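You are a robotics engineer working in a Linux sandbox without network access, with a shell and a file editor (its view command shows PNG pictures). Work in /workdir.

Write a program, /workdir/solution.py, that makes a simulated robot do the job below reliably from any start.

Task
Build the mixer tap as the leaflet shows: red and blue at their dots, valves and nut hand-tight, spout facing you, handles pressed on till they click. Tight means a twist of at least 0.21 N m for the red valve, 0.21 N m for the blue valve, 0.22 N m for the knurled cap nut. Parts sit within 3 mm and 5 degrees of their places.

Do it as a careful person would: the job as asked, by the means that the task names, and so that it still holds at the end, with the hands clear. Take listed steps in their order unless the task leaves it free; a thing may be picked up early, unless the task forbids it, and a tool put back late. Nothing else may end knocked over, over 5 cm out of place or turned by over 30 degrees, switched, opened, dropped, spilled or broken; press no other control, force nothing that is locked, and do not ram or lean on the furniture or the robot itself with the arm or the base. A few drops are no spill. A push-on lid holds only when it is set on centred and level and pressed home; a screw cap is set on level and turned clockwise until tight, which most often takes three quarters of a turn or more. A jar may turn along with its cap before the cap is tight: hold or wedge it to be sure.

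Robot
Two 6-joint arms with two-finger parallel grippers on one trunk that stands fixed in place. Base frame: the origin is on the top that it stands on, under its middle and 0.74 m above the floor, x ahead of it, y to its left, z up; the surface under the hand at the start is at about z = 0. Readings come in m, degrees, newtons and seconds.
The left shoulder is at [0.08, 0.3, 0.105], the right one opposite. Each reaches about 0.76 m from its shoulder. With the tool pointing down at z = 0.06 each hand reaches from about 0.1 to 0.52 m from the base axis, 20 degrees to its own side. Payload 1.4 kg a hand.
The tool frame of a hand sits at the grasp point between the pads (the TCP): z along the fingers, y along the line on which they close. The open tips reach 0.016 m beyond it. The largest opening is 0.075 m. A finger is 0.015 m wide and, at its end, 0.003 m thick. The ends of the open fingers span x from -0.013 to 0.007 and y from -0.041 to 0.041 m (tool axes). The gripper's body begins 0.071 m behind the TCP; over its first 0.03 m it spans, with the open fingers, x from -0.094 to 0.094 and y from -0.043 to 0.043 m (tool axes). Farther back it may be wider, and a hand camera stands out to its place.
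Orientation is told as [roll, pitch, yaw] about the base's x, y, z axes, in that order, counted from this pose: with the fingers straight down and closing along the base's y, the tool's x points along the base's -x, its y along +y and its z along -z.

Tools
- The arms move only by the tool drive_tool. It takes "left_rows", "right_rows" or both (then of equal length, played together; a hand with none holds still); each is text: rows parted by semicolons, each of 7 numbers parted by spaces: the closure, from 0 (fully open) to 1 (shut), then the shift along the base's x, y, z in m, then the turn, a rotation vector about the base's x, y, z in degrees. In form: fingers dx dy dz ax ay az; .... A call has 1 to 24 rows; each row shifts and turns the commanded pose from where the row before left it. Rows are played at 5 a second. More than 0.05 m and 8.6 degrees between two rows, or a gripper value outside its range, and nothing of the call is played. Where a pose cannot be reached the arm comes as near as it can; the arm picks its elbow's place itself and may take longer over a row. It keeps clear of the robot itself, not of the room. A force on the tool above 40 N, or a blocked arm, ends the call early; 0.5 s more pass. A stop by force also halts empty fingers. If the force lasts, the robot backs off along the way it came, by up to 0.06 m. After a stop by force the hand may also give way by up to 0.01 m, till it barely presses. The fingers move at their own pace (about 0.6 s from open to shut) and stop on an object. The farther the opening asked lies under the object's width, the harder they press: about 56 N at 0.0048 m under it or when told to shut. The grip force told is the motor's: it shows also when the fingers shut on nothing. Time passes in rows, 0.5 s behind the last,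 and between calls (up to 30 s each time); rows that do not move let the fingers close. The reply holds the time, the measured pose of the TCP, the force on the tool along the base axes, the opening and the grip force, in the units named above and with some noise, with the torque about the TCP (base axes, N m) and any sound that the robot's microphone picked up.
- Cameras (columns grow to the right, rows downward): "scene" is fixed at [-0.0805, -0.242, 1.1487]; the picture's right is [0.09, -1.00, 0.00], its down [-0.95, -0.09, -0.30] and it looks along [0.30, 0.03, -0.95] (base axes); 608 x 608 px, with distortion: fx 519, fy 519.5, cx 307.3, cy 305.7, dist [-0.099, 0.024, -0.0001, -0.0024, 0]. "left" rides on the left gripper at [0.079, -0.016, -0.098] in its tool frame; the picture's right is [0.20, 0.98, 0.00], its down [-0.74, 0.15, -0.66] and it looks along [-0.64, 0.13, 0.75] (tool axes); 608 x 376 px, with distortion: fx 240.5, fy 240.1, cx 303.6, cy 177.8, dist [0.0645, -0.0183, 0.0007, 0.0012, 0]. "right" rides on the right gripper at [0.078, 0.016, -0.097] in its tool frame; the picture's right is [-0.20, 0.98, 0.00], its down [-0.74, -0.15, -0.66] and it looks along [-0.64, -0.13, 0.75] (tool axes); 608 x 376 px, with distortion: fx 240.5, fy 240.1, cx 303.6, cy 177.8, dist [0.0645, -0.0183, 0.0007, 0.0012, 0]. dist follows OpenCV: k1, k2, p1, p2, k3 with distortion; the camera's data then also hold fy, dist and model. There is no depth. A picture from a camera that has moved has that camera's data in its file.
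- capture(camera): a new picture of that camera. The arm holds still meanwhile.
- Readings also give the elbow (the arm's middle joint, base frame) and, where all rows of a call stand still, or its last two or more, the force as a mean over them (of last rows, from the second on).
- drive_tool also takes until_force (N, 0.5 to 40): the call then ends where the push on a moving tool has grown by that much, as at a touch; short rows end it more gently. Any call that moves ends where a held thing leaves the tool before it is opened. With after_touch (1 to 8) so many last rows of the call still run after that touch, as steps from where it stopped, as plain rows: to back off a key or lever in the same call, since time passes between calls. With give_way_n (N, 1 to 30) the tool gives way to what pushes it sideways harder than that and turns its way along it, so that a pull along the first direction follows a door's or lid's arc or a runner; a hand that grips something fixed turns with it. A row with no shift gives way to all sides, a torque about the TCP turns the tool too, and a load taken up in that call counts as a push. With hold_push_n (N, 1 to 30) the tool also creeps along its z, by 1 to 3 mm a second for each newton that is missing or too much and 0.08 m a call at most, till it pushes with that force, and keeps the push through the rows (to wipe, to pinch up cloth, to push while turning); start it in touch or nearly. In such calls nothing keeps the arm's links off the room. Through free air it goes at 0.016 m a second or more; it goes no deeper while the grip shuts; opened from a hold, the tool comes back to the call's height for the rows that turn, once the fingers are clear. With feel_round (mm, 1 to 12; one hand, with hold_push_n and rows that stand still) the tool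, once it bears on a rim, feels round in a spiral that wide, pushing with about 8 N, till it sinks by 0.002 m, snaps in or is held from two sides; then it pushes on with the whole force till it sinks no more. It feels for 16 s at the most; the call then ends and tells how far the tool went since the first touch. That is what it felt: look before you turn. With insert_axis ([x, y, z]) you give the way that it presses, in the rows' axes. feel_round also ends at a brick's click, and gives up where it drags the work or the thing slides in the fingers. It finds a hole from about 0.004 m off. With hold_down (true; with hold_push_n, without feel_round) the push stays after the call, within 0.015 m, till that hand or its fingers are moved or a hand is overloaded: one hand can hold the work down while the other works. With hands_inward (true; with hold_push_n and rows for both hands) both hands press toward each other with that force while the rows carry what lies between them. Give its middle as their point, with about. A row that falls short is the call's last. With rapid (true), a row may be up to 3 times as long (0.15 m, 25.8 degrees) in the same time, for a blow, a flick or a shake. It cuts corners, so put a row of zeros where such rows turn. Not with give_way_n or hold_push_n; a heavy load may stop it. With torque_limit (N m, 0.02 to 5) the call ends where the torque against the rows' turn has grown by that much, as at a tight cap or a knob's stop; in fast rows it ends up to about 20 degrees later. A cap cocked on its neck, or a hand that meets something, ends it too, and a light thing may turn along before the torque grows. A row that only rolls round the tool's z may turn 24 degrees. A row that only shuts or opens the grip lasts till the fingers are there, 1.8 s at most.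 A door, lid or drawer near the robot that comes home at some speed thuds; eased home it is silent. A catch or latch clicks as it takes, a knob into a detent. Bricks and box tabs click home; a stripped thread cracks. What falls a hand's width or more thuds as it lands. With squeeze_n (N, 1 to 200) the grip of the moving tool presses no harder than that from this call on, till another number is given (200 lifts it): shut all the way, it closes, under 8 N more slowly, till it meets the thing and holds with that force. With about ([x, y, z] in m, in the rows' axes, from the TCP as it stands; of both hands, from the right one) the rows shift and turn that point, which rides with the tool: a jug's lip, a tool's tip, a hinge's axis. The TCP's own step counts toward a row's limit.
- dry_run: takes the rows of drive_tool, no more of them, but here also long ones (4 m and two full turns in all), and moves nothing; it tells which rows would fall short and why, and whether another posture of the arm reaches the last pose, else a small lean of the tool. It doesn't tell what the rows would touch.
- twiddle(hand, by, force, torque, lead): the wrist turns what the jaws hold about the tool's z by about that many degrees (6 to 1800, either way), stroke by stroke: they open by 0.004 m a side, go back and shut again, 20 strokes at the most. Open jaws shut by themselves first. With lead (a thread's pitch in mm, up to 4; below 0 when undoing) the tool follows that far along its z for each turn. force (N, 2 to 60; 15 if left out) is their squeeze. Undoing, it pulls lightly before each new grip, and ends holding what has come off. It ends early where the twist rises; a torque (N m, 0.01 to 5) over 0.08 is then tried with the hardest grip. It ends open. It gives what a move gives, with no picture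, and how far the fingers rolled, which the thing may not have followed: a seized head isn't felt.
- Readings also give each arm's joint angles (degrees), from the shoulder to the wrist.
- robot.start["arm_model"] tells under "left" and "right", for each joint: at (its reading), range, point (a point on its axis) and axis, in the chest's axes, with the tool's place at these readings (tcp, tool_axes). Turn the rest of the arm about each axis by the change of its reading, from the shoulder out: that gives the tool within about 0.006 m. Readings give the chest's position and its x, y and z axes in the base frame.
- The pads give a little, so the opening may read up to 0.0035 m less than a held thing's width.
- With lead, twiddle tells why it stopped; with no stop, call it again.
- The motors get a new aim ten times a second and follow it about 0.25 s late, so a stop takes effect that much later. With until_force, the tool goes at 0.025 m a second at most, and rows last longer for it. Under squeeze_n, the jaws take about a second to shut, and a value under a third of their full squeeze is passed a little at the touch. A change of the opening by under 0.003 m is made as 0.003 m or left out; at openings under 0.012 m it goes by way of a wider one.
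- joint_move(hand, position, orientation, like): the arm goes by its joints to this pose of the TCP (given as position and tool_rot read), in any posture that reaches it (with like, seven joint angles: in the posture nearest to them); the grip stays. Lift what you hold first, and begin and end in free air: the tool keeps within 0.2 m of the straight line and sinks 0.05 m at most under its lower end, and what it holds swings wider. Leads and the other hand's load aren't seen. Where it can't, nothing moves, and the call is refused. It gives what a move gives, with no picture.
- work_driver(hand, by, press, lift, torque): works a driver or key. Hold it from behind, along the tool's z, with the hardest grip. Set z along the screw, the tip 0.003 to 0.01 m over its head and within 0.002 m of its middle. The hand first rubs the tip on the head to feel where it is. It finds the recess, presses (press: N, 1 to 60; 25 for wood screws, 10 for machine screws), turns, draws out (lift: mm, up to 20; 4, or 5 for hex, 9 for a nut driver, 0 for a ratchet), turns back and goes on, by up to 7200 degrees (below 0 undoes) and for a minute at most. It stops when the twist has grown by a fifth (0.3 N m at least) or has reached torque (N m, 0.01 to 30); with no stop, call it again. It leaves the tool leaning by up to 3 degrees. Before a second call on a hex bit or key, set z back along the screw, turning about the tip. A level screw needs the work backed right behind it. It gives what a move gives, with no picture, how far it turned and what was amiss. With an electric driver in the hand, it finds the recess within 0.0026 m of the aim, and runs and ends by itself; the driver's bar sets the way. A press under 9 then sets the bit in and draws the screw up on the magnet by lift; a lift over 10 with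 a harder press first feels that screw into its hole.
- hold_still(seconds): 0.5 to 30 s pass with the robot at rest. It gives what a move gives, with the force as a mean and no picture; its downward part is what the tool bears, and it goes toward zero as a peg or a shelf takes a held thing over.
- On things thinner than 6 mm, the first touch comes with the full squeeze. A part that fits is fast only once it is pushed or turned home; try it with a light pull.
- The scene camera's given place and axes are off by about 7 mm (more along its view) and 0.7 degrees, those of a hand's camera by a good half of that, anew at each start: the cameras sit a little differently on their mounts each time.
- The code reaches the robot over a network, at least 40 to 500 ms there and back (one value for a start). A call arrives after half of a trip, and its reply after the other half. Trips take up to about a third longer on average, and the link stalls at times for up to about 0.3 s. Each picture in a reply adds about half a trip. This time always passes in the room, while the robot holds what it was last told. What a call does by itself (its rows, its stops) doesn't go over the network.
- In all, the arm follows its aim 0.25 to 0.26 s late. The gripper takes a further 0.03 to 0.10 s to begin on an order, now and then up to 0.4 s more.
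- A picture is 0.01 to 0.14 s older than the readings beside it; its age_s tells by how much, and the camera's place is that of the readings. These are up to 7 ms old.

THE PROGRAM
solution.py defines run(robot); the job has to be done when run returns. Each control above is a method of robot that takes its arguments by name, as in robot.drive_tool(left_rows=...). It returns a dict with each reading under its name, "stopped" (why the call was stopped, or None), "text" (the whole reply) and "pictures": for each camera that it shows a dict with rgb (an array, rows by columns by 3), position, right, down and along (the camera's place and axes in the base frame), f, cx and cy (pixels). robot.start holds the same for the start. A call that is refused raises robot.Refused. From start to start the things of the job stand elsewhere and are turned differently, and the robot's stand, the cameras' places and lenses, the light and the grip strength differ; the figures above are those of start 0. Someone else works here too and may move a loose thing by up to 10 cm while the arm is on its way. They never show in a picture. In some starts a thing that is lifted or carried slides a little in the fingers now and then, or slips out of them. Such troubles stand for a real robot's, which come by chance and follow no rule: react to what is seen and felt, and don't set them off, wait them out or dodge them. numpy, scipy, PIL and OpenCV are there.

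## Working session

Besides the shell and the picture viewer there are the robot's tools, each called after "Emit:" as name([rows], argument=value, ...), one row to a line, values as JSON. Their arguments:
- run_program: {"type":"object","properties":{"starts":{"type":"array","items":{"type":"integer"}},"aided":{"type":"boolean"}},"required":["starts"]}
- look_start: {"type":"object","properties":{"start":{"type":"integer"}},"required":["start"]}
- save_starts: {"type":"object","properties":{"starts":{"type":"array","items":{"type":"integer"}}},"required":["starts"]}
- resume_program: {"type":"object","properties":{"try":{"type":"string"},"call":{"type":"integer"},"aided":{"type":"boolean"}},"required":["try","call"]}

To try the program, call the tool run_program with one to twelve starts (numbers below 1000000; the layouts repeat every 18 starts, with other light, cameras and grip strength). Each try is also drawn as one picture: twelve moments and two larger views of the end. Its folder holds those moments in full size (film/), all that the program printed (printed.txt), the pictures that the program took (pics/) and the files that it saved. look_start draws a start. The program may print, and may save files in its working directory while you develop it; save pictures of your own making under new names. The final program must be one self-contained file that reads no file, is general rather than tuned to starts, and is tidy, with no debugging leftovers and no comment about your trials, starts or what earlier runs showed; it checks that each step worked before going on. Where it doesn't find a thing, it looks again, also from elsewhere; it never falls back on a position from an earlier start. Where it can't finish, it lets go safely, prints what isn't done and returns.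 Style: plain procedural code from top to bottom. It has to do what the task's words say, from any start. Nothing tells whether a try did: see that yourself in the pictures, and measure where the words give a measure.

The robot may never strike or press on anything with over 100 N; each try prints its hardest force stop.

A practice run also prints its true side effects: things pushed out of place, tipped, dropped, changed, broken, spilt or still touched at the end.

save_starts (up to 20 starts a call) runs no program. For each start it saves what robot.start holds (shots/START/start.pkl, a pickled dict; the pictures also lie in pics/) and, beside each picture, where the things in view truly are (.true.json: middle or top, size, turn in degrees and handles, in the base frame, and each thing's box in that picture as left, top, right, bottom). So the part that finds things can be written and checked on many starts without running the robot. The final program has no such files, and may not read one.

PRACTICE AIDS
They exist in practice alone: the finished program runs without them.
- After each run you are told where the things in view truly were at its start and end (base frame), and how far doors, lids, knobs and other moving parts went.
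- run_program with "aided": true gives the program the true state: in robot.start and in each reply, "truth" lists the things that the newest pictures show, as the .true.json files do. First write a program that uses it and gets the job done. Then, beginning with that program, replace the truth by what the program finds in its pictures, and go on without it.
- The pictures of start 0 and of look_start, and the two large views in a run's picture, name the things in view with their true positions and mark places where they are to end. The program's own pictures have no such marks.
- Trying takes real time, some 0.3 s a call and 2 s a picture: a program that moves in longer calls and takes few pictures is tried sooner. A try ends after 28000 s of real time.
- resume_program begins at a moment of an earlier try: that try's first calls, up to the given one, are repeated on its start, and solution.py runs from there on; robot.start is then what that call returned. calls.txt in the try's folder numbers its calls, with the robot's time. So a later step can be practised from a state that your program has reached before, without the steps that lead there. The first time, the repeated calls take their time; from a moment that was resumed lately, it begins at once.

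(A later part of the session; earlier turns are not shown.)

```bash
cd /workdir; cat src/g_plan.py src/h_handle.py
```

```text
# ---------------------------------------------------------------- choosing a grasp

END_ON = -39  # the lean at which the camera looks along the axis of a held part


def grasp(grip, lean, heading=0):
    """The pose of the tool in the frame of the part that it holds; a ring lies at the tips' lower corner."""
    corner = 0.5 + 2.5 * np.clip(lean / 30, -1, 1) * (grip.reach <= 4 and grip.point[2] < 3)
    return grip.frame @ attitude(heading, lean) @ shift([-corner, 0, grip.reach - FINGER_TIP])


def pose_costs(poses, rise, opening, blocks, slack=0):
    """How awkward it is to come down by so much to each of these poses of the tool; infinite where it can't be.

    With slack the fingers may come so much nearer to all obstacles but the first, the table.
    """
    q = joints_for(poses)
    high = joints_for(shift(rise * UP) @ poses)
    margin = np.minimum(joint_margin(q), joint_margin(high))
    stretch = np.nan_to_num(np.minimum(q[:, 2], high[:, 2]))
    costs = np.full(len(poses), np.inf)
    good = np.flatnonzero((margin > 5) & (stretch > 30))
    if len(good):
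        balls = hand_balls(opening)
        balls[:, 3] += np.clip((-balls[:, 2] - 10) / 16, 0, 4)
        room = arm_room(q[good], balls, blocks)
        if slack:
            room[:, 1:] = np.minimum(room[:, 1:] + slack, arm_room(q[good], balls[balls[:, 2] < -50], blocks[1:]))
        costs[good] = (np.where(room.min(1) > -0.6, 0, np.inf) + (np.clip(1 - room / 7, 0, 2) ** 2).sum(1) * 4
                       + np.clip(1 - margin[good] / 20, 0, 1) * 2 + np.clip(1 - stretch[good] / 60, 0, 1) * 3
                       + (q[good, 5] / 130) ** 2 + ((q[good, 4] - 90) / 50) ** 2
                       + np.clip(abs(q[good, 0]) / 15 - 5, 0, None) ** 2 + np.clip(q[good, 2] / 10 - 14, 0, None))
    return costs


def place_costs(poses, rise, width, blocks):
    return pose_costs(poses, rise, width + 8, blocks) + ((172 - tilt(poses)) / 25) ** 2


def swivel_costs(sort, goals):
    """Puts a price on a spout or a handle that is turned otherwise than at the first of its goals."""
    turns = azimuth(goals[:, :3, 0]) - azimuth(goals[0, :3, 0])
    on_tap = goals[0, 2, 3] > PLATE_TOP
    return abs(wrap(turns)) / 12 * (sort.symmetry == 1) + 5 * (abs(wrap(4 * turns)) > 8) * (sort.symmetry == 4) * on_tap


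def nearby(blocks, point, radius=520):
    return [b for b, gap in zip(blocks, distances(point, blocks)) if gap < (radius if b[7] > 150 else 190)]


def headings_for(grip, pose):
    """The turns about a grip's z at which the fingers may shut; on a round part, one of them is level."""
    frame = pose @ grip.frame
    return np.arange(0, 360, grip.step) + azimuth(frame[2, :2]) * (grip.step < 90 and 20 < tilt(frame) < 160)


def own_blocks(sort, pose, grip):
    """What the fingers must keep clear of on the part that they take: what is wider, or the rest of the spout."""
    blocks = blocks_of(thing(sort, pose))
    if sort.symmetry == 1:
        return [b for b, gap in zip(blocks, distances(carry(pose, grip.point), blocks)) if gap > 0]
    return [b for b, solid in zip(blocks, sort.form.solids) if grip.step < 90 and solid[6] > grip.width / 2 + 4]


def repeat_costs(picks):
    """Puts a price on grasps like those that have been tried in vain."""
    changes = [numbers(inverse(pick) @ picks) for pick in S.tried]
    return 3.0 * sum((length(change[:, :3]) < 18) & (length(change[:, 3:]) < 20) for change in changes)


def grasp_plans(item, pose, goals, rise, grips, coming=()):
    """Ways to take a part from a pose and bring it to one of the goal poses, the easiest first."""
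    sort = item.kind
    blocks = obstacles(item) + list(coming)
    around, here = nearby(blocks, origin(pose)), nearby(blocks, origin(goals[0]))
    plans = []
    for (rank, grip), lean in itertools.product(enumerate(grips), np.arange(-175, 180, 5)):
        holds = grasp(grip, lean, headings_for(grip, pose))
        picks = pose @ holds
        steep, bank = 180 - tilt(picks), np.degrees(np.arcsin(abs(picks[:, 2, 1])))
        usable = (steep < 62) & (bank < 22 + S.slack) & (180 - tilt(goals @ holds[:, None]).max(1) < 75)
        if not usable.any():
            continue
        there = around + own_blocks(sort, pose, grip)
        holds, picks, gaps = holds[usable], picks[usable], (5.5, 3)
        cost = np.array([pose_costs(picks, 45, grip.width + 2 * gap, there, S.slack) + 6 / gap for gap in gaps])
        gap = np.take(gaps, cost.argmin(0))
        cost = cost.min(0) + (steep[usable] / 45) ** 2 + (bank[usable] / 12) ** 2 + 2.5 * min(rank, 2) + repeat_costs(picks)
        cost += np.clip(1 - abs(lean - END_ON) / 35, 0, 1) * 3 * bool(sort.falls)
        cost += np.clip(lean / 20 - 0.5, 0, None) ** 2 * 2 * (sort.height < 6)
        choices = np.argsort(cost)[:len(cost) if sort.symmetry == 1 else 1]
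        for i in choices[np.isfinite(cost[choices])]:
            total = cost[i] + place_costs(goals @ holds[i], rise, grip.width, here) + swivel_costs(sort, goals)
            if np.isfinite(total.min()):
                plans.append(Record(cost=total.min(), item=item, grip=grip, gap=gap[i], pick=picks[i],
                                    goal=goals[total.argmin()], lean=lean))
    return sorted(plans, key=lambda plan: plan.cost)


def easiest(plans):
    """The first of the plans, as a list of one or none, whose grasp keeps the arm off the robot's body."""
    for plan in plans[:40]:
        inward = unit((origin(arm_foot(S.errors)) - origin(plan.pick)) * [1, 1, 0])
        if reachable([lifted(plan.pick, 45), plan.pick, shift(7 * inward - 4 * UP) @ plan.pick]):
            return [plan]
    return []


def free_spots(item, coming=()):
    """Places on the table, well apart, where there is room to put a part down and to take it anew."""
    spots = grid(np.arange(-240, 161, 20), np.arange(-280, 281, 20), [0])
    room = distances(spots, obstacles(item)[1:] + list(coming)).min(1)
    reach = length(spots - origin(arm_foot(S.errors)))
    room[(reach < 190) | (abs(bearing(spots)) > 65)] = 0
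    costs = np.clip(100 - room, 0, None) + 0.25 * abs(reach - 320) + 0.05 * length(spots - origin(item.pose))
    chosen = []
    for i in np.argsort(costs):
        if room[i] > 48 and len(chosen) < 6 and all(length(spots[i] - other) > 65 for other in chosen):
            chosen.append(spots[i])
    return chosen


def fitting_plans(item, pose, job, coming=()):
    """Ways to take a part from a pose straight to its place on the tap."""
    grips = [grip for grip in item.kind.grips if grip.width == item.kind.grips[0].width]
    return grasp_plans(item, pose, goal_poses(job), hover_height(job), grips, coming)


def resting_poses(item, spot, blocks):
    """Poses in which a part may be left at a spot; one that is on its head is let go of nearly on its side."""
    sort, slope = item.kind, tilt(item.pose)
    if sort.symmetry != 1 and (slope < 40 or sort.height < 6):
        return [shift(spot)]
    fall = sort.falls[int(sort.symmetry == 1 and item.pose[2, 1] < 0)] if sort.falls else (90, 0)
    yaws = bearing(spot) + 180 + np.array([0, -35, 35, -75, 75, -110, 110, 180])
    poses = shift(spot) @ spin(2, yaws) @ laid(sort, 105 if slope > 135 else fall[0], fall[1])
    may_stand = bool(sort.falls) and sort.symmetry != 1
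    return [shift(spot)] * may_stand + list(poses[clearances(poses, balls_of(sort), blocks).min(1) > 8])


def alike(sort, pose):
    """The poses in which a part would lie just as well."""
    return pose @ spin(2, np.arange(0, 360, 360 // sort.symmetry if sort.symmetry and tilt(pose) > 1 else 10))


def moving_plans(item, job, coming=()):
    """Ways to put a part down elsewhere, best such that it can go from there to its place."""
    sort, rests, plans = item.kind, [], []
    for spot in free_spots(item, coming):
        for pose in resting_poses(item, spot, obstacles(item)[1:] + list(coming)):
            rests.append((min([plan.cost for plan in fitting_plans(item, pose, job, coming)] + [30]), pose))
    for later, pose in sorted(rests, key=lambda rest: rest[0]):
        if len(plans) > 4 or (plans and later > min(plan.cost for plan in plans)):
            break
        for plan in easiest(grasp_plans(item, item.pose, alike(sort, pose), 40, sort.grips)):
            plan.cost += later
            plans.append(plan)
    return sorted(plans, key=lambda plan: plan.cost)


# ---------------------------------------------------------------- taking and putting down

def settle(pose, point, across, up, tries):
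    """Glides to a pose again and again until a point of the tool is about this near its place; returns what is left."""
    for slack in 1 + 0.3 * np.arange(tries):
        went = glide(pose)
        off = carry(tool(), point) - carry(pose, point)
        note("  settle", off, S.reading["right_force"])  #D
        check_hold()
        if length(off) > 3 and (not went or length(np.array(S.reading["right_force"])) > 18):
            nudge(off)
            raise Failed("the hand met something")
        if length(off[:2]) < across * slack**0.5 and abs(off[2]) < up * slack:
            break
    return off


def lower(depth, give, step=3.0):
    """Lowers the hand by this much, unless it lags by more than give; returns how far it lags."""
    def height():
        return carry(tool(), FINGER_TIP * UP)[2]

    top, asked = height(), 0.0
    while top - height() < depth - 0.6 and asked - (top - height()) < give:
        way = min(step, depth - (top - height()) + 0.8)
        nudge(-way * UP, 4.1)
        asked += way
        note("  lower", asked, top - height(), S.reading["right_force"])  #D
        check_hold()
    return asked - (top - height())


def forget(item):
    S.lost_at = carry(item.pose, item.kind.middle)
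    S.things = [other for other in S.things if other is not item]


def doubt(item):
    S.in_vain.append((item.kind.name, carry(item.pose, item.kind.middle)))


def inspect(item, first):
    """Measures a loose thing from where the hand is, unless it is hidden; fails if it is not there."""
    view, sort, hiding = look(), item.kind, screens(item)
    pivot, starts = shift(carry(item.pose, sort.middle)), [item.pose]
    if first:
        starts = [shift(near) @ pivot @ spin(2, yaw) @ inverse(pivot) @ item.pose
                  for near in grid((-4, 4), (-4, 4), [0]) for yaw in ((0, -8, 8) if sort.symmetry else [0])]
    lean, up = (3, 1.2) if tilt(item.pose) > 2 else (0.3, 0.4 if sort.form is SHROUD else 1.2)
    across = 2.5 if first else 1.5
    found = fit([view], sort.form, likeliest(view, sort, starts, hiding), [lean, lean, 8, across, across, up],
                pivot, hiding, item.pose, (3, 2, 1.5, 1.5))
    scored(view, sort, found, hiding)
    note("inspect", sort.name, found.score, found.edges, found.match, found.share, found.x)  #D
    keep(view, "inspect", [(sort.name, found.pose)])  #D
    if found.share < 0.3:
        return
    if found.score < min(0.2, 0.55 * item.score) and found.edges < (0.5 if first else 0.3):
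        doubt(item)
        forget(item)
        raise Failed("the %s is no longer where it was" % sort.name)
    item.pose = found.pose


def check_hold():
    """Fails if the held part has left the fingers, or if they now hold it at another place."""
    item = S.held
    if item and S.opening < 2.5:
        item.pose, S.held = tool() @ S.hold, None
        forget(item)
        raise Failed("the %s slipped out of the fingers" % item.kind.name)
    if item and abs(S.opening - S.grip_opening) > 3:
        raise Failed("the %s slid in the fingers" % item.kind.name)


def grip_frame(view):
    """A frame in the held part, between the pads, with y across them and z away from the camera."""
    point = carry(S.hold, S.grip.point)
    ray = point - origin(true_mount(S.errors))
    return view.tool @ shift(point) @ spin(1, azimuth(ray[[2, 0]]))


def fit_hold(view, hiding, slide, swing, bank, reach):
    """Fits the held part, supposing that it has slid down, swung and banked by so much since the last look."""
    sort = S.held.kind
    wobble = 5 if sort.height < 6 else 1.5
    spread = np.array([wobble, 8, wobble, 3, 0.4, 3 if sort.form is SHROUD and reach > 2 else 1.5])
    last, pivot = lifted(view.tool @ S.hold, -slide), grip_frame(view)
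    start = pivot @ motion([0, swing, bank, 0, 0, 0]) @ inverse(pivot) @ last
    if sort.symmetry:
        start, _ = best_pose(view, sort.form, start @ spin(2, np.arange(-16, 16.1, 0.5)), hiding)
    depths = np.linspace(-1.5, 1.5, 11) if sort.form is SHROUD and reach > 2 else np.linspace(-0.5, 0.5, 3)
    slips = pivot @ shift(grid(np.arange(-reach, reach + 0.1, 0.75), (-0.6, 0, 0.6), reach * depths))
    start, _ = best_pose(view, sort.form, slips @ inverse(pivot) @ start, hiding)
    found = scored(view, sort, fit([view], sort.form, start, spread, pivot, hiding, last, (2.5, 2, 1.5, 1.5)), hiding)
    edge_on = sort.height < 6 and abs(found.pose[:3, 2] @ pivot[:3, 2]) < 0.14
    found.worth = 2 * found.evidence - 3 * length(found.x / spread) - 0.6 * slide - 99 * edge_on
    found.slide = slide  #D
    return found


def measure_hold(view, hiding=None, afresh=False):
    """Measures how the part sits between the fingers, with a wider search afresh or where it shows less well."""
    check_hold()
    sort = S.held.kind
    found = fit_hold(view, hiding, 0, 0, 0, 1.5)
    if afresh or found.edges < 0.88 * S.hold_edges:
        slips = np.r_[grid([0], np.arange(-24, 25, 4), [0]),
                      grid([0], np.arange(-16, 17, 8), (-15, 15)) if sort.height < 6 else grid((6, 12, 18), np.arange(-24, 25, 8), [0])]
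        found = max([found] + [fit_hold(view, hiding, *slip, 6) for slip in slips], key=lambda found: found.worth)
    S.hold, S.held.pose, S.hold_edges = inverse(view.tool) @ found.pose, found.pose, found.edges
    note("hold", sort.name, found.edges, found.match, found.slide, found.x, S.opening, "bank", np.degrees(S.hold[1, 2]))  #D
    keep(view, "hold", [(sort.name, found.pose)])  #D
    if found.match < 0.3 or (sort.height < 6 and abs(S.hold[1, 2]) > 0.17):
        raise Failed("the %s sits badly in the fingers" % sort.name)


def shut_on(item, grip):
    """Shuts the fingers on a part; the pads bring it to their middle and square it."""
    hold, wide = inverse(tool()) @ item.pose, S.opening
    point, axis = carry(hold, grip.point), (hold @ grip.frame)[:3, 2]
    skew = np.cross(axis, unit(axis * [1, 0, 1])) * (item.kind.height > 6)
    set_opening(0, squeeze_n=item.kind.squeeze)
    note("gripped", S.opening, S.reading["right_gripper_force"], point)  #D
    if not -4 < S.opening - grip.width < 2.5:
        set_opening(wide)
        doubt(item)
        if doubts(item.kind, item.pose) > 1:
            forget(item)
        raise Failed("the fingers did not shut on the %s as they should" % item.kind.name)
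    S.hold = motion([*np.degrees(skew), point[0], 0, point[2]]) @ shift(-point) @ hold
    S.held, S.grip, S.grip_opening, S.hold_edges = item, grip, S.opening, np.inf


def take(plan):
    """Takes a part as planned, after two looks from close by, and lifts it."""
    item = plan.item
    hold = inverse(plan.pick) @ item.pose
    point, blocks = carry(hold, plan.grip.point), blocks_of(item)
    top = max(b[7] for b, gap in zip(blocks, distances(carry(item.pose, plan.grip.point), blocks))
              if gap < 0 or item.kind.symmetry != 1)
    note("take", item.kind.name, "lean", plan.lean, "cost", plan.cost, plan.grip.point, plan.grip.width, plan.grip.reach, plan.gap, 'slack', S.slack, joints_for(plan.pick))  #D
    S.tried.append(plan.pick)
    set_opening(plan.grip.width + 2 * plan.gap)
    travel(joints_for(lifted(plan.pick, min(top + 38 - plan.pick[2, 3], 70))))
    inspect(item, True)
    settle(lifted(item.pose @ inverse(hold), max(top + 19 - plan.pick[2, 3], 10) if top < 35 else 22), point, 2, 3, 2)
    inspect(item, False)
    settle(lifted(item.pose @ inverse(hold), 5), point, 9, 9, 1)
    if length(settle(item.pose @ inverse(hold), point, 1.2, 0.7, 9)) > 3:
        raise Failed("the fingers did not get round the %s" % item.kind.name)
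    if not plan.grip.reach:
        lower(2.5, 4, 2)
    shut_on(item, plan.grip)
    pin = distances(origin(item.pose) * [1, 1, 0], ROOM[3:7]).min() < 0
    withdraw(max(40, (STUD_TOP + 14 - item.pose[2, 3]) * pin))
    measure_hold(look())


def placing_pose(goals, rise):
    """The easiest pose of the tool that brings the part, as it is held, to one of the goals."""
    blocks = nearby(obstacles(), origin(goals[0]))
    for extra in (0, 2, 5, 10, 20):
        places = lifted(goals @ inverse(S.hold), extra)
        costs = place_costs(places, rise - extra, S.grip.width, blocks) + swivel_costs(S.held.kind, goals)
        if np.isfinite(costs.min()):
            return lifted(places[costs.argmin()], -extra)
    raise Failed("the %s can't be brought to its place as it is held" % S.held.kind.name)


def let_go(rise):
    S.held.pose = tool() @ S.hold
    S.held = None
    set_opening(min(S.opening + 9, 75))
    withdraw(rise)


def put_down(goals):
    """Sets the held part down gently on the table."""
    travel(joints_for(lifted(placing_pose(goals, 40), 40)))
    measure_hold(look())
    settle(lifted(placing_pose(goals, 40), 6), np.zeros(3), 3, 3, 2)
    lower(12, 5)
    let_go(45)


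def put_away():
    """Sets the held part down at a free spot by feel, since it may hang lower than was last seen."""
    item, balls = S.held, balls_of(S.held.kind)
    pose = tool() @ S.hold
    underside = np.r_[carry(pose, balls[:, :3]).mean(0)[:2], (carry(pose, balls[:, :3])[:, 2] - balls[:, 3]).min()]
    for spot in free_spots(item):
        hovers = shift(spot + 35 * UP) @ spin(2, np.arange(0, 360, 15)) @ shift(-underside) @ tool()
        blocks = nearby(obstacles(), spot)
        costs = place_costs(lifted(hovers, -15), 15, S.grip.width, blocks)
        costs[clearances(lifted(hovers, -35) @ S.hold, balls, blocks[1:]).min(1) < 8] = np.inf
        if np.isfinite(costs.min()) and try_travel(joints_for(hovers[costs.argmin()])):
            lower(45, 8, 4)
            let_go(45)
            forget(item)
            return
    raise Failed("there is no place to put the %s down" % item.kind.name)


def free_hand():
    """Gets the hand empty and clear of things."""
    if S.held:
        S.grip_opening = S.opening
        check_hold()
    elif S.closure == 1 and S.opening > 2.5:
        set_opening(S.opening + 10)
    for _ in range(3):
        if arm_room(S.q[None], moving_balls(), obstacles()).min() < (30 if S.held else 15):
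            withdraw(35)
    if S.held:
        put_away()
```

```bash
cd /workdir; cat src/i_steps.py src/j_run.py
```

```text
# ---------------------------------------------------------------- putting parts on the tap

def step(name, site, seat, entry, clear, stop, rest=None, pinch=False):
    """Heights of a part's foot: at its seat, where it meets its pin, over the pin's tip, and where it is let go.

    rest is where it then lies, if it has to be screwed or pressed to its seat.
    A ring that has only a low edge to guide it is centred by a pinch.
    """
    return Record(kind=KINDS[name], site=np.array([*site, 0.0]), seat=seat, entry=entry, clear=clear, stop=stop,
                  rest=rest or seat, pinch=pinch)


POST = (0, 0)
STEPS = (
    [step("washer", at, SOCKET_TOP, BOSS_TOP, BOSS_TOP, SOCKET_TOP, pinch=True) for at in SOCKETS.values()]
    + [step(colour + " valve", at, 70.2, BOSS_TOP, BOSS_TOP, 74.3, 75) for colour, at in SOCKETS.items()]
    + [step("shroud", at, 62.6, 87, 132, 62.6) for at in SOCKETS.values()]
    + [step("small ring", at, 109.5, 132, 132, 118) for at in SOCKETS.values()]
    + [step("large ring", POST, 62.6, POST_TOP, STUD_TOP, 72), step("spout", POST, 66.7, POST_TOP, STUD_TOP, 66.7),
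       step("large ring", POST, 115.3, STUD_TOP, STUD_TOP, 118, pinch=True),
       step("nut", POST, 118.5, STUD_TOP, STUD_TOP, 127, 127)]
    + [step(colour + " handle", at, 113.7, 132, 132, 120, 115) for colour, at in SOCKETS.items()])
SPOUT_STEP, NUT_STEP = STEPS[9], STEPS[11]
SPOUT_YAWS = 180 + np.array([0, -15, 15, -30, 30, -45, 45, -60, 60])


def part_pose(job, height, yaw=180):
    return shift(job.site + height * UP) @ spin(2, yaw)


def goal_poses(job):
    return part_pose(job, job.stop, SPOUT_YAWS if job.kind.symmetry == 1 else np.arange(0, 360, 10))


def hover_height(job):
    return job.clear + 12 - job.stop


def assembly(without=None):
    """The outline of the tap with the parts that are on it."""
    forms = [(TAP, np.eye(4))] + [(item.kind.form, item.pose) for item in S.things if item.fitted and item is not without]
    return Record(edges=np.concatenate([moved_lines(form.edges, pose) for form, pose in forms]),
                  sides=np.concatenate([moved_lines(form.sides, pose) for form, pose in forms]),
                  solids=np.concatenate([moved_solids(form.solids, pose) for form, pose in forms]))


def locate_tap(view, job, item):
    """Where the tap seems to be from here, by the arm's readings; the item may hide some of it."""
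    form, hiding = assembly(item), moved_solids(item.kind.form.solids, item.pose)
    pose, _ = best_pose(view, form, shift(grid(*[np.arange(-6, 6.1)] * 2, (-3, 0, 3))), hiding)
    found = fit([view], form, pose, [1.5, 1.5, 1.5, 3, 3, 2], shift(job.site + job.entry * UP), hiding, np.eye(4))
    note("tap", found.match, found.count, found.x)  #D
    keep(view, "tap", [("tap", found.pose)])  #D
    return found.pose if found.match > 0.4 and found.count > 40 else np.eye(4)


def sight(job, afresh=False):
    """Looks at the held part and the tap; returns where the tap seems to be."""
    view = look()
    S.held.pose = view.tool @ S.hold
    tap = locate_tap(view, job, S.held)
    measure_hold(view, moved_solids(assembly(S.held).solids, tap), afresh)
    assist(view, tap)  #D
    return tap


def held_pose(tap):
    """The held part's pose in the tap's frame."""
    return inverse(tap) @ tool() @ S.hold


def line_up(job, tap, height, yaw, offset, across, tries):
    """Holds the part upright with its foot at this height over its place."""
    settle(tap @ shift(offset) @ part_pose(job, height, yaw) @ inverse(S.hold), origin(S.hold), across, 2, tries)


def best_aim(ray, stops):
    """How far aside to aim a part that has stopped at these points, counted from the mouth of its place.

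    What the camera tells of a held part is least sure along its ray.
    """
    noise = np.random.default_rng(0).normal(size=(2000, 4))
    errors = 0.8 * noise[:, :3] + 2.2 * noise[:, 3:] * ray

    def chances(aims):
        return np.exp(-0.5 * (length((aims[:, None] - errors)[..., :2]) / 1.1) ** 2)

    if not stops:
        return np.zeros(3)
    odds = np.prod(1 - 0.8 * chances(np.array(stops)), axis=0)
    odds *= 0.05 + np.exp(-0.5 * ((np.mean(stops, axis=0)[2] + 1 - errors[:, 2]) / 1.6) ** 2)
    aims = grid(*[np.arange(-5, 5.1, 0.5)] * 2, [0])
    return aims[np.argmax(chances(aims) @ odds)]


def insert(job):
    """Lowers the held part onto its pin or into its hole, and tries a little aside where it meets the edge."""
    place = placing_pose(goal_poses(job), hover_height(job))
    yaw = yaw_of(place @ S.hold)
    travel(joints_for(lifted(place, hover_height(job))))
    tap = sight(job, True)
    line_up(job, tap, job.clear + 6, yaw, np.zeros(3), 1.5, 2)
    mouth = job.site + job.entry * UP
    ray = unit(origin(tool() @ S.hold) - origin(tool() @ CAMERA_MOUNT))
    inside, thin, stops = max(job.entry - 6, job.stop + 1.5), job.kind.height < 6, []
    while len(stops) < 12:
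        offset = best_aim(ray, stops)
        if job.clear > job.entry:
            line_up(job, tap, job.entry + 5, yaw, offset, 1.5, 2)
        tap = sight(job, len(stops) % 3 == 2)
        line_up(job, tap, job.entry + 3, yaw, offset, 0.6, 6)
        note("peck", offset[0], offset[1], origin(held_pose(tap)) - mouth)  #D
        lag = lower(held_pose(tap)[2, 3] - max(inside - 2.5, job.stop - 1.5), 5)
        stops.append(origin(held_pose(tap)) - mouth)
        note("pecked", stops[-1], "inside", inside - job.entry)  #D
        if held_pose(tap)[2, 3] < inside:
            if lag < 4 or not thin:
                lag += lower(held_pose(tap)[2, 3] - job.stop - 5, 7 - max(lag, 0), 8)
                lag += lower(held_pose(tap)[2, 3] - job.stop + 3 * (not thin), 5 if thin else 6)
            tap = sight(job)
            note("inserted", origin(held_pose(tap)) - job.site, tilt(held_pose(tap)), "lag", lag)  #D
            if held_pose(tap)[2, 3] < max(job.entry - 4, job.stop + 4):
                if thin and lag > 3:
                    nudge((lag - 1) * UP)
                S.held.fitted = job
                let_go(max(job.clear + FINGER_TIP + 10 - tool()[2, 3], 20))
                return
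        nudge((max(job.entry + 4 - held_pose(tap)[2, 3], 4) + max(lag, 5)) * UP)
    raise Failed("the %s did not go into its place" % job.kind.name)


def centre_ring(job, item):
    """Pinches a ring lightly across its last grip, so that it drops over the edge that it may hang on."""
    width = job.kind.grips[0].width
    grip = grip_at(job.kind.height / 2, width, 4)
    across = azimuth(-tool()[:3, 0]) + np.array([90, -90, 75, -75, 105, -105, 60, -60])
    poses = np.concatenate([part_pose(job, job.seat, across) @ grasp(grip, lean) for lean in range(-20, 31, 5)])
    costs = place_costs(poses, 22, width + 4, nearby(obstacles(item), job.site))
    costs += np.resize(abs(wrap(2 * (across - across[0]))) / 30, len(poses))
    note("pinch", costs.min(), joints_for(poses[costs.argmin()]))  #D
    if np.isfinite(costs.min()):
        set_opening(width + 12)
        travel(joints_for(lifted(poses[costs.argmin()], 22)))
        settle(locate_tap(look(), job, item) @ poses[costs.argmin()], FINGER_TIP * UP, 0.7, 1, 7)
        set_opening(0, squeeze_n=5)
        note("pinched", S.opening)  #D
        set_opening(width + 12)
        withdraw(25)


def likely_seats(job, yaw):
    """Groups of poses in which a part may lie on its place: at any height, askew or swivelled."""
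    seats = [part_pose(job, z, yaw) for z in np.arange(job.seat - 3, job.clear + 3, 1.0)]
    if job.pinch:
        seats += [part_pose(job, job.seat + rise, heading) @ shift([off, 0, 0]) @ spin(1, slope)
                  for heading in range(0, 360, 30) for off, slope, rise in ((3, 6, 2), (4.5, 12, 1.5), (5, 18, 1), (7, 25, 0))]
    if job.kind.symmetry == 1:
        seats += [part_pose(job, job.seat, yaw + swivel) for swivel in (-50, -25, 25, 50)]
    turns = spin(2, np.arange(-14, 14.1, 1.5) if job.kind.symmetry else [0])
    return [((shift(grid(*[(-1, 0, 1)] * 2, [0])) @ seat)[:, None] @ turns).reshape(-1, 4, 4) for seat in seats]


def measure_fitted(job, item):
    """Measures how a part sits on the tap; returns where the tap seems to be and how well the part shows."""
    view, sort = look(), job.kind
    tap = locate_tap(view, job, item)
    hiding = moved_solids(assembly(item).solids, tap)
    poses = [best_pose(view, sort.form, tap @ seats, hiding) for seats in likely_seats(job, yaw_of(item.pose))]
    pose = max(poses, key=lambda best: best[1] - 0.08 * (tilt(inverse(tap) @ best[0]) > 1))[0]
    lean = 1 if sort.symmetry == 1 else 4
    found = fit([view], sort.form, pose, [lean, lean, 3, 0.7, 0.7, 1.5], None, hiding, None, (2, 1.5, 1.5))
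    item.pose = inverse(tap) @ scored(view, sort, found, hiding).pose
    note("fitted", sort.name, found.score, found.match, found.share, origin(item.pose) - job.site - job.seat * UP, "tilt", tilt(item.pose), "yaw", yaw_of(item.pose))  #D
    keep(view, "fitted", [(sort.name, found.pose)])  #D
    truth_of(item)  #D
    return tap, found.score


def look_from(place, points):
    """Brings the camera as near to a place as it can get with these points in its picture."""
    q = lookouts()
    seen, _, eyes = in_sight(q, points)
    travel(q[np.argmin(length(origin(eyes) - place) + 600 * (1 - seen.mean(1)) + 0.1 * abs(q - S.q).max(1))])


def check_seat(job, item):
    """Makes sure, from a second side if need be, that a part lies level and low enough on its place."""
    least, across, slope = (0.5, 2.4, 5) if job.kind.name == "washer" else (0.25, 3.5, 7)
    for side in (None, (-110, 0, 240), (-60, 90, 240)):
        if side:
            look_from(job.site + side, job.site + grid((-30, 30), (-30, 30), (job.seat, job.clear)))
        _, score = measure_fitted(job, item)
        off = origin(item.pose) - job.site - job.rest * UP
        if score > least and length(off[:2]) < across and off[2] < 5 and tilt(item.pose) < slope:
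            return
    item.fitted = None
    if score < 0.25:
        forget(item)
        S.lost_at = job.site - [20, 0, 0]
    raise Failed("the %s does not sit in its place" % job.kind.name)


# ---------------------------------------------------------------- screwing, swivelling and pressing

TIGHT = 0.45  # N m as the motors tell it: the twist that is asked for, and the joints' friction on top
TUBE_GRIP = grip_at(62, 15, 7, shift([92, 0, 0]))


def plan_strokes(job, item):
    """The pose of the hand, on the part, from which it can turn it farthest, and that angle."""
    grip, best = job.kind.grips[0], None
    headings = bearing(job.site) + np.arange(90, -106, -5)
    blocks = nearby(obstacles(item), job.site)
    for lean in (0, 5, 10, 15, 20, 26, 32, 40):
        poses = part_pose(job, (job.seat + job.stop) / 2, headings) @ grasp(grip, lean)
        good = np.isfinite(pose_costs(poses, 6, grip.width + 12, blocks)) & (abs(joints_for(poses)[:, 5]) < 106)
        for usable, run_of in itertools.groupby(range(len(good)), good.__getitem__):
            places = list(run_of)
            if usable and len(places) > 7 and (best is None or len(places) - 0.4 * lean > best[0]):
                best = len(places) - 0.4 * lean, poses[places[0]], 5.0 * (len(places) - 4)
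    if best is None:
        raise Failed("there is no room to turn the %s" % job.kind.name)
    return best[1:]


def turn(centre, angle, step, **options):
    """Turns the hand about an upright axis; counterclockwise from above."""
    angles = np.linspace(0, angle, int(abs(angle) / step) + 2)
    path = joints_for(shift(centre) @ spin(2, angles) @ shift(-centre) @ tool())
    return play(path[:np.argmax(np.r_[np.isnan(path).any(1), True])], **options)


def turned_from(pose):
    """How far the hand has turned clockwise from a pose."""
    return (yaw_of(pose @ inverse(tool())) + 60) % 360 - 60


def stroke_down(centre, stroke):
    """Turns the gripped part clockwise, by small steps once it resists; tells whether it got tight."""
    start, twists = tool(), [0.0]
    if turn(centre, -stroke, 6, torque_limit=0.25):
        return False
    while turned_from(start) < stroke and len(twists) < stroke / 2 and S.opening > 5:
        turn(centre, -3, 4)
        twists.append(S.reading["right_moment"][2])
        if min(twists[-2:]) > TIGHT:
            note("twists", twists[-12:])  #D
            return True
    note("twists", len(twists), max(twists))  #D
    return False


def screw_down(job, item):
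    """Turns a part clockwise, stroke by stroke, until it is tight."""
    start, stroke = plan_strokes(job, item)
    grip = job.kind.grips[0]
    width, rise = grip.width, job.kind.height - grip.point[2] + grip.reach + 10
    note("strokes", stroke, 180 - tilt(start), joints_for(start))  #D
    set_opening(width + 12)
    travel(joints_for(raised(start, rise)))
    for _ in range(int(3200 / stroke)):
        tap = locate_tap(look(), job, item)
        centre = carry(tap, job.site)
        settle(tap @ start, np.zeros(3), 1, 1, 3)
        set_opening(0, squeeze_n=200)
        if abs(S.opening - width) > 4:
            raise Failed("the %s was not gripped" % job.kind.name)
        nudge(-1.5 * UP)
        tight = stroke_down(centre, stroke)
        note("stroke", turned_from(tap @ start), tight, S.opening, S.reading["right_moment"], origin(inverse(tap) @ tool()) - job.site)  #D
        set_opening(width + 12)
        if tight:
            withdraw(rise)
            item.pose = part_pose(job, job.seat)
            return
        turn(centre, turned_from(tap @ start), 7.5)
    raise Failed("the %s did not get tight" % job.kind.name)


def swivel(job, item, tap):
    """Takes the spout by its tube and turns it toward the robot."""
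    goal = part_pose(job, job.seat)
    holds = np.array([grasp(TUBE_GRIP, lean, heading) for heading in (0, 180) for lean in range(-30, 41, 10)])
    blocks = nearby(obstacles(item), job.site) + blocks_of(item)[:1]
    costs = sum(place_costs(pose @ holds, 30, 30, blocks) for pose in (item.pose, goal))
    if not np.isfinite(costs.min()):
        raise Failed("there is no room to swivel the spout")
    hold = holds[costs.argmin()]
    set_opening(34)
    travel(joints_for(lifted(tap @ item.pose @ hold, 30)))
    settle(tap @ item.pose @ hold, np.zeros(3), 1.5, 1.5, 3)
    set_opening(0, squeeze_n=20)
    turn(carry(tap, job.site), wrap(180 - yaw_of(item.pose)), 1.5)
    settle(tap @ goal @ hold, np.zeros(3), 1, 5, 3)
    note("swivelled", S.opening, S.reading["right_force"])  #D
    item.pose = goal
    set_opening(34)
    withdraw(35)


def aim_spout(job, item, slack):
    """Swivels the spout until it faces the robot; tells whether it had to be moved."""
    moved = False
    for tries in range(7):
        pose, aside = item.pose, S.chance.normal(0, 30, 3) * (tries > 0)
        look_from(carry(pose, [70, 0, 220]) + aside, carry(pose, [(x, 0, z) for x, z in TUBE_PATH] + [(-25, 0, 50)]))
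        tap, score = measure_fitted(job, item)
        item.pose = part_pose(job, job.seat, yaw_of(item.pose)) if score > 0.35 else pose
        if score > 0.35:
            if abs(wrap(180 - yaw_of(item.pose))) < slack:
                return moved
            swivel(job, item, tap)
            moved = True
    raise Failed("the spout does not face the robot")


def press_home(job, item):
    """Presses on a handle's cap with the shut fingers until it clicks."""
    blocks = nearby(obstacles(item), job.site)
    top = job.seat + job.kind.height + 2
    poses = np.array([part_pose(job, top, bearing(job.site)) @ grasp(grip_at(0, 0, 0), lean) for lean in range(10, 41, 5)])
    pose = poses[np.argmax(np.isfinite(pose_costs(poses, 10, 0, blocks)))]
    set_opening(0, squeeze_n=20)
    travel(joints_for(raised(pose, 25)))
    settle(lifted(locate_tap(look(), job, item) @ pose, 4), FINGER_TIP * UP, 1, 2, 3)
    for pushes in range(1, 21):
        went = nudge(-7 * UP, 3.6)
        note("press", carry(tool(), FINGER_TIP * UP) - job.site, S.reading["right_force"], said())  #D
        clicked = any(sound in S.reading["text"] for sound in ("snap", "click"))
        if clicked or not went or S.reading["right_force"][2] > 36:
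            break
    nudge(7 * pushes * went * UP)
    withdraw(40)
    set_opening(50)
    if not clicked:
        raise Failed("the %s did not click" % job.kind.name)


# ---------------------------------------------------------------- the whole job

def move_aside(plan):
    take(plan)
    put_down(alike(plan.item.kind, plan.goal))
    if tilt(plan.goal) > 95:
        forget(plan.item)


def find_missing(sorts):
    """Looks the table over again, and from close by where a part was lost, until parts of these kinds are known."""
    for radius, strictness in ((110, 1), (200, 0.8), (300, 0.65)):
        if any(missing(sort) for sort in sorts):
            take_stock(survey(np.zeros(3), 1000, 14) + survey(S.lost_at, radius, 5), strictness)


def prepare():
    """Moves the parts that can't go straight to their places, or that the growing tap would shield."""
    find_missing(KINDS.values())
    for item in [item for item in S.things if item.kind.name in KINDS]:
        last = max(i for i, job in enumerate(STEPS) if job.kind is item.kind)
        coming = [b for job in STEPS[:last] for b in blocks_of(thing(job.kind, part_pose(job, job.seat)))]
        direct = [plan.cost for plan in easiest(fitting_plans(item, item.pose, STEPS[last], coming))] + [np.inf]
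        note("prepare", item.kind.name, direct[0])  #D
        if direct[0] > 9 and item.kind.height > 6:
            plans = moving_plans(item, STEPS[last], coming)
            if plans and plans[0].cost < direct[0] + 2:
                move_aside(plans[0])


def next_plan(job):
    """The best way to take a part for the step, and whether it brings the part to its place.

    Where there is none, the fingers may brush what is next to the part.
    """
    items = known(job.kind.name)
    for S.slack in (0, 4, 9):
        direct = [plan for item in items for plan in easiest(fitting_plans(item, item.pose, job))]
        easy = any(plan.cost < 12 for plan in direct)
        moves = [] if easy else [plan for item in items for plan in moving_plans(item, job)[:1]]
        if direct + moves:
            plan = min(direct + moves, key=lambda plan: plan.cost + 2 * (plan in moves))
            return plan, plan in direct
    doubt(items[0])
    forget(items[0])
    raise Failed("the %s can't be taken where it is" % job.kind.name)


def fetch(job):
    """Gets a part for the step into the hand, in a grasp that can bring it to its place."""
    for _ in range(4):
        find_missing(KINDS.values())
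        if not known(job.kind.name):
            S.lost_at, S.in_vain = job.site, []
            raise Failed("the %s was not found" % job.kind.name)
        plan, direct = next_plan(job)
        if direct:
            return take(plan)
        move_aside(plan)
    raise Failed("the %s could not be turned the right way" % job.kind.name)


def fitted_by(job):
    return next((item for item in S.things if item.fitted is job), None)


def fit_part(job):
    """Does one step of the leaflet, or what is left of it."""
    if not fitted_by(job) and missing(job.kind) and length((S.lost_at - job.site)[:2]) < 15:
        S.things.append(thing(job.kind, part_pose(job, job.rest), job))
        check_seat(job, fitted_by(job))
    if not fitted_by(job):
        fetch(job)
        insert(job)
        if job.pinch:
            centre_ring(job, fitted_by(job))
        check_seat(job, fitted_by(job))
    item = fitted_by(job)
    item.pose = part_pose(job, job.rest, yaw_of(item.pose))
    if job.kind.name.endswith(("valve", "nut")):
        screw_down(job, item)
    if job is SPOUT_STEP:
        aim_spout(job, item, 4)
    if job is NUT_STEP:
        keep_spout_aimed()
    if job.kind.name.endswith("handle"):
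        press_home(job, item)
    item.pose = part_pose(job, job.seat, yaw_of(item.pose))


def keep_spout_aimed():
    """Swivels the spout back if it has been turned, and then makes sure that the nut is still tight."""
    for _ in range(3):
        if not aim_spout(SPOUT_STEP, fitted_by(SPOUT_STEP), 2.5):
            return
        screw_down(NUT_STEP, fitted_by(NUT_STEP))


def persist(action, *arguments):
    """Does something, and when it goes wrong frees the hand and tries again."""
    S.tried = []
    for tries in range(10):
        try:
            if tries:
                free_hand()
            return action(*arguments)
        except (Failed, ValueError) as problem:
            print("Trouble:", problem)
            note("TROUBLE", problem, traceback.format_exc() if isinstance(problem, ValueError) else "")  #D
    raise Failed("it went wrong too often")


def get_ready():
    """Finds the tap, learns the arm's errors and finds the parts."""
    views = calibrate() + survey(np.zeros(3), 1000, 14)
    checkpoint("cal")  #D
    take_stock(views, 1)
    S.unknown = 0
    checkpoint("det")  #D


def begin(robot):
    S.robot, S.closure, S.held, S.lost_at, S.things, S.clutter = robot, 0.0, None, np.zeros(3), [], []
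    S.unknown, S.leaflet, S.table_tone = 85, leaflet_blocks(shift([190, 0, 0]), 330), 0
    S.first_views, S.first_places, S.first_busy, S.in_vain, S.slack = [], [], 0, [], 0
    S.foot_guess, S.errors, S.chance = origin(ARM_FOOT), np.zeros(24), np.random.default_rng(0)
    take_reading(robot.start)


def park():
    """Leaves the hand empty, open and high over the table."""
    free_hand()
    set_opening(75)
    travel(HIGH_POSTURES[1] + [S.q[0], 0, 0, 0, 0, 0])


def run(robot):
    begin(robot)
    left = list(STEPS)
    try:
        raise_hands()
        persist(get_ready)
        persist(prepare)
        while left:
            persist(fit_part, left[0])
            left.pop(0)
        persist(keep_spout_aimed)
        print("The tap is built.")
    except Failed as problem:
        print("Not done, since %s: %s." % (problem, ", ".join(job.kind.name for job in left) or "aiming the spout"))
    try:
        persist(park)
    except Failed:
        print("The hand could not be brought clear.")
```

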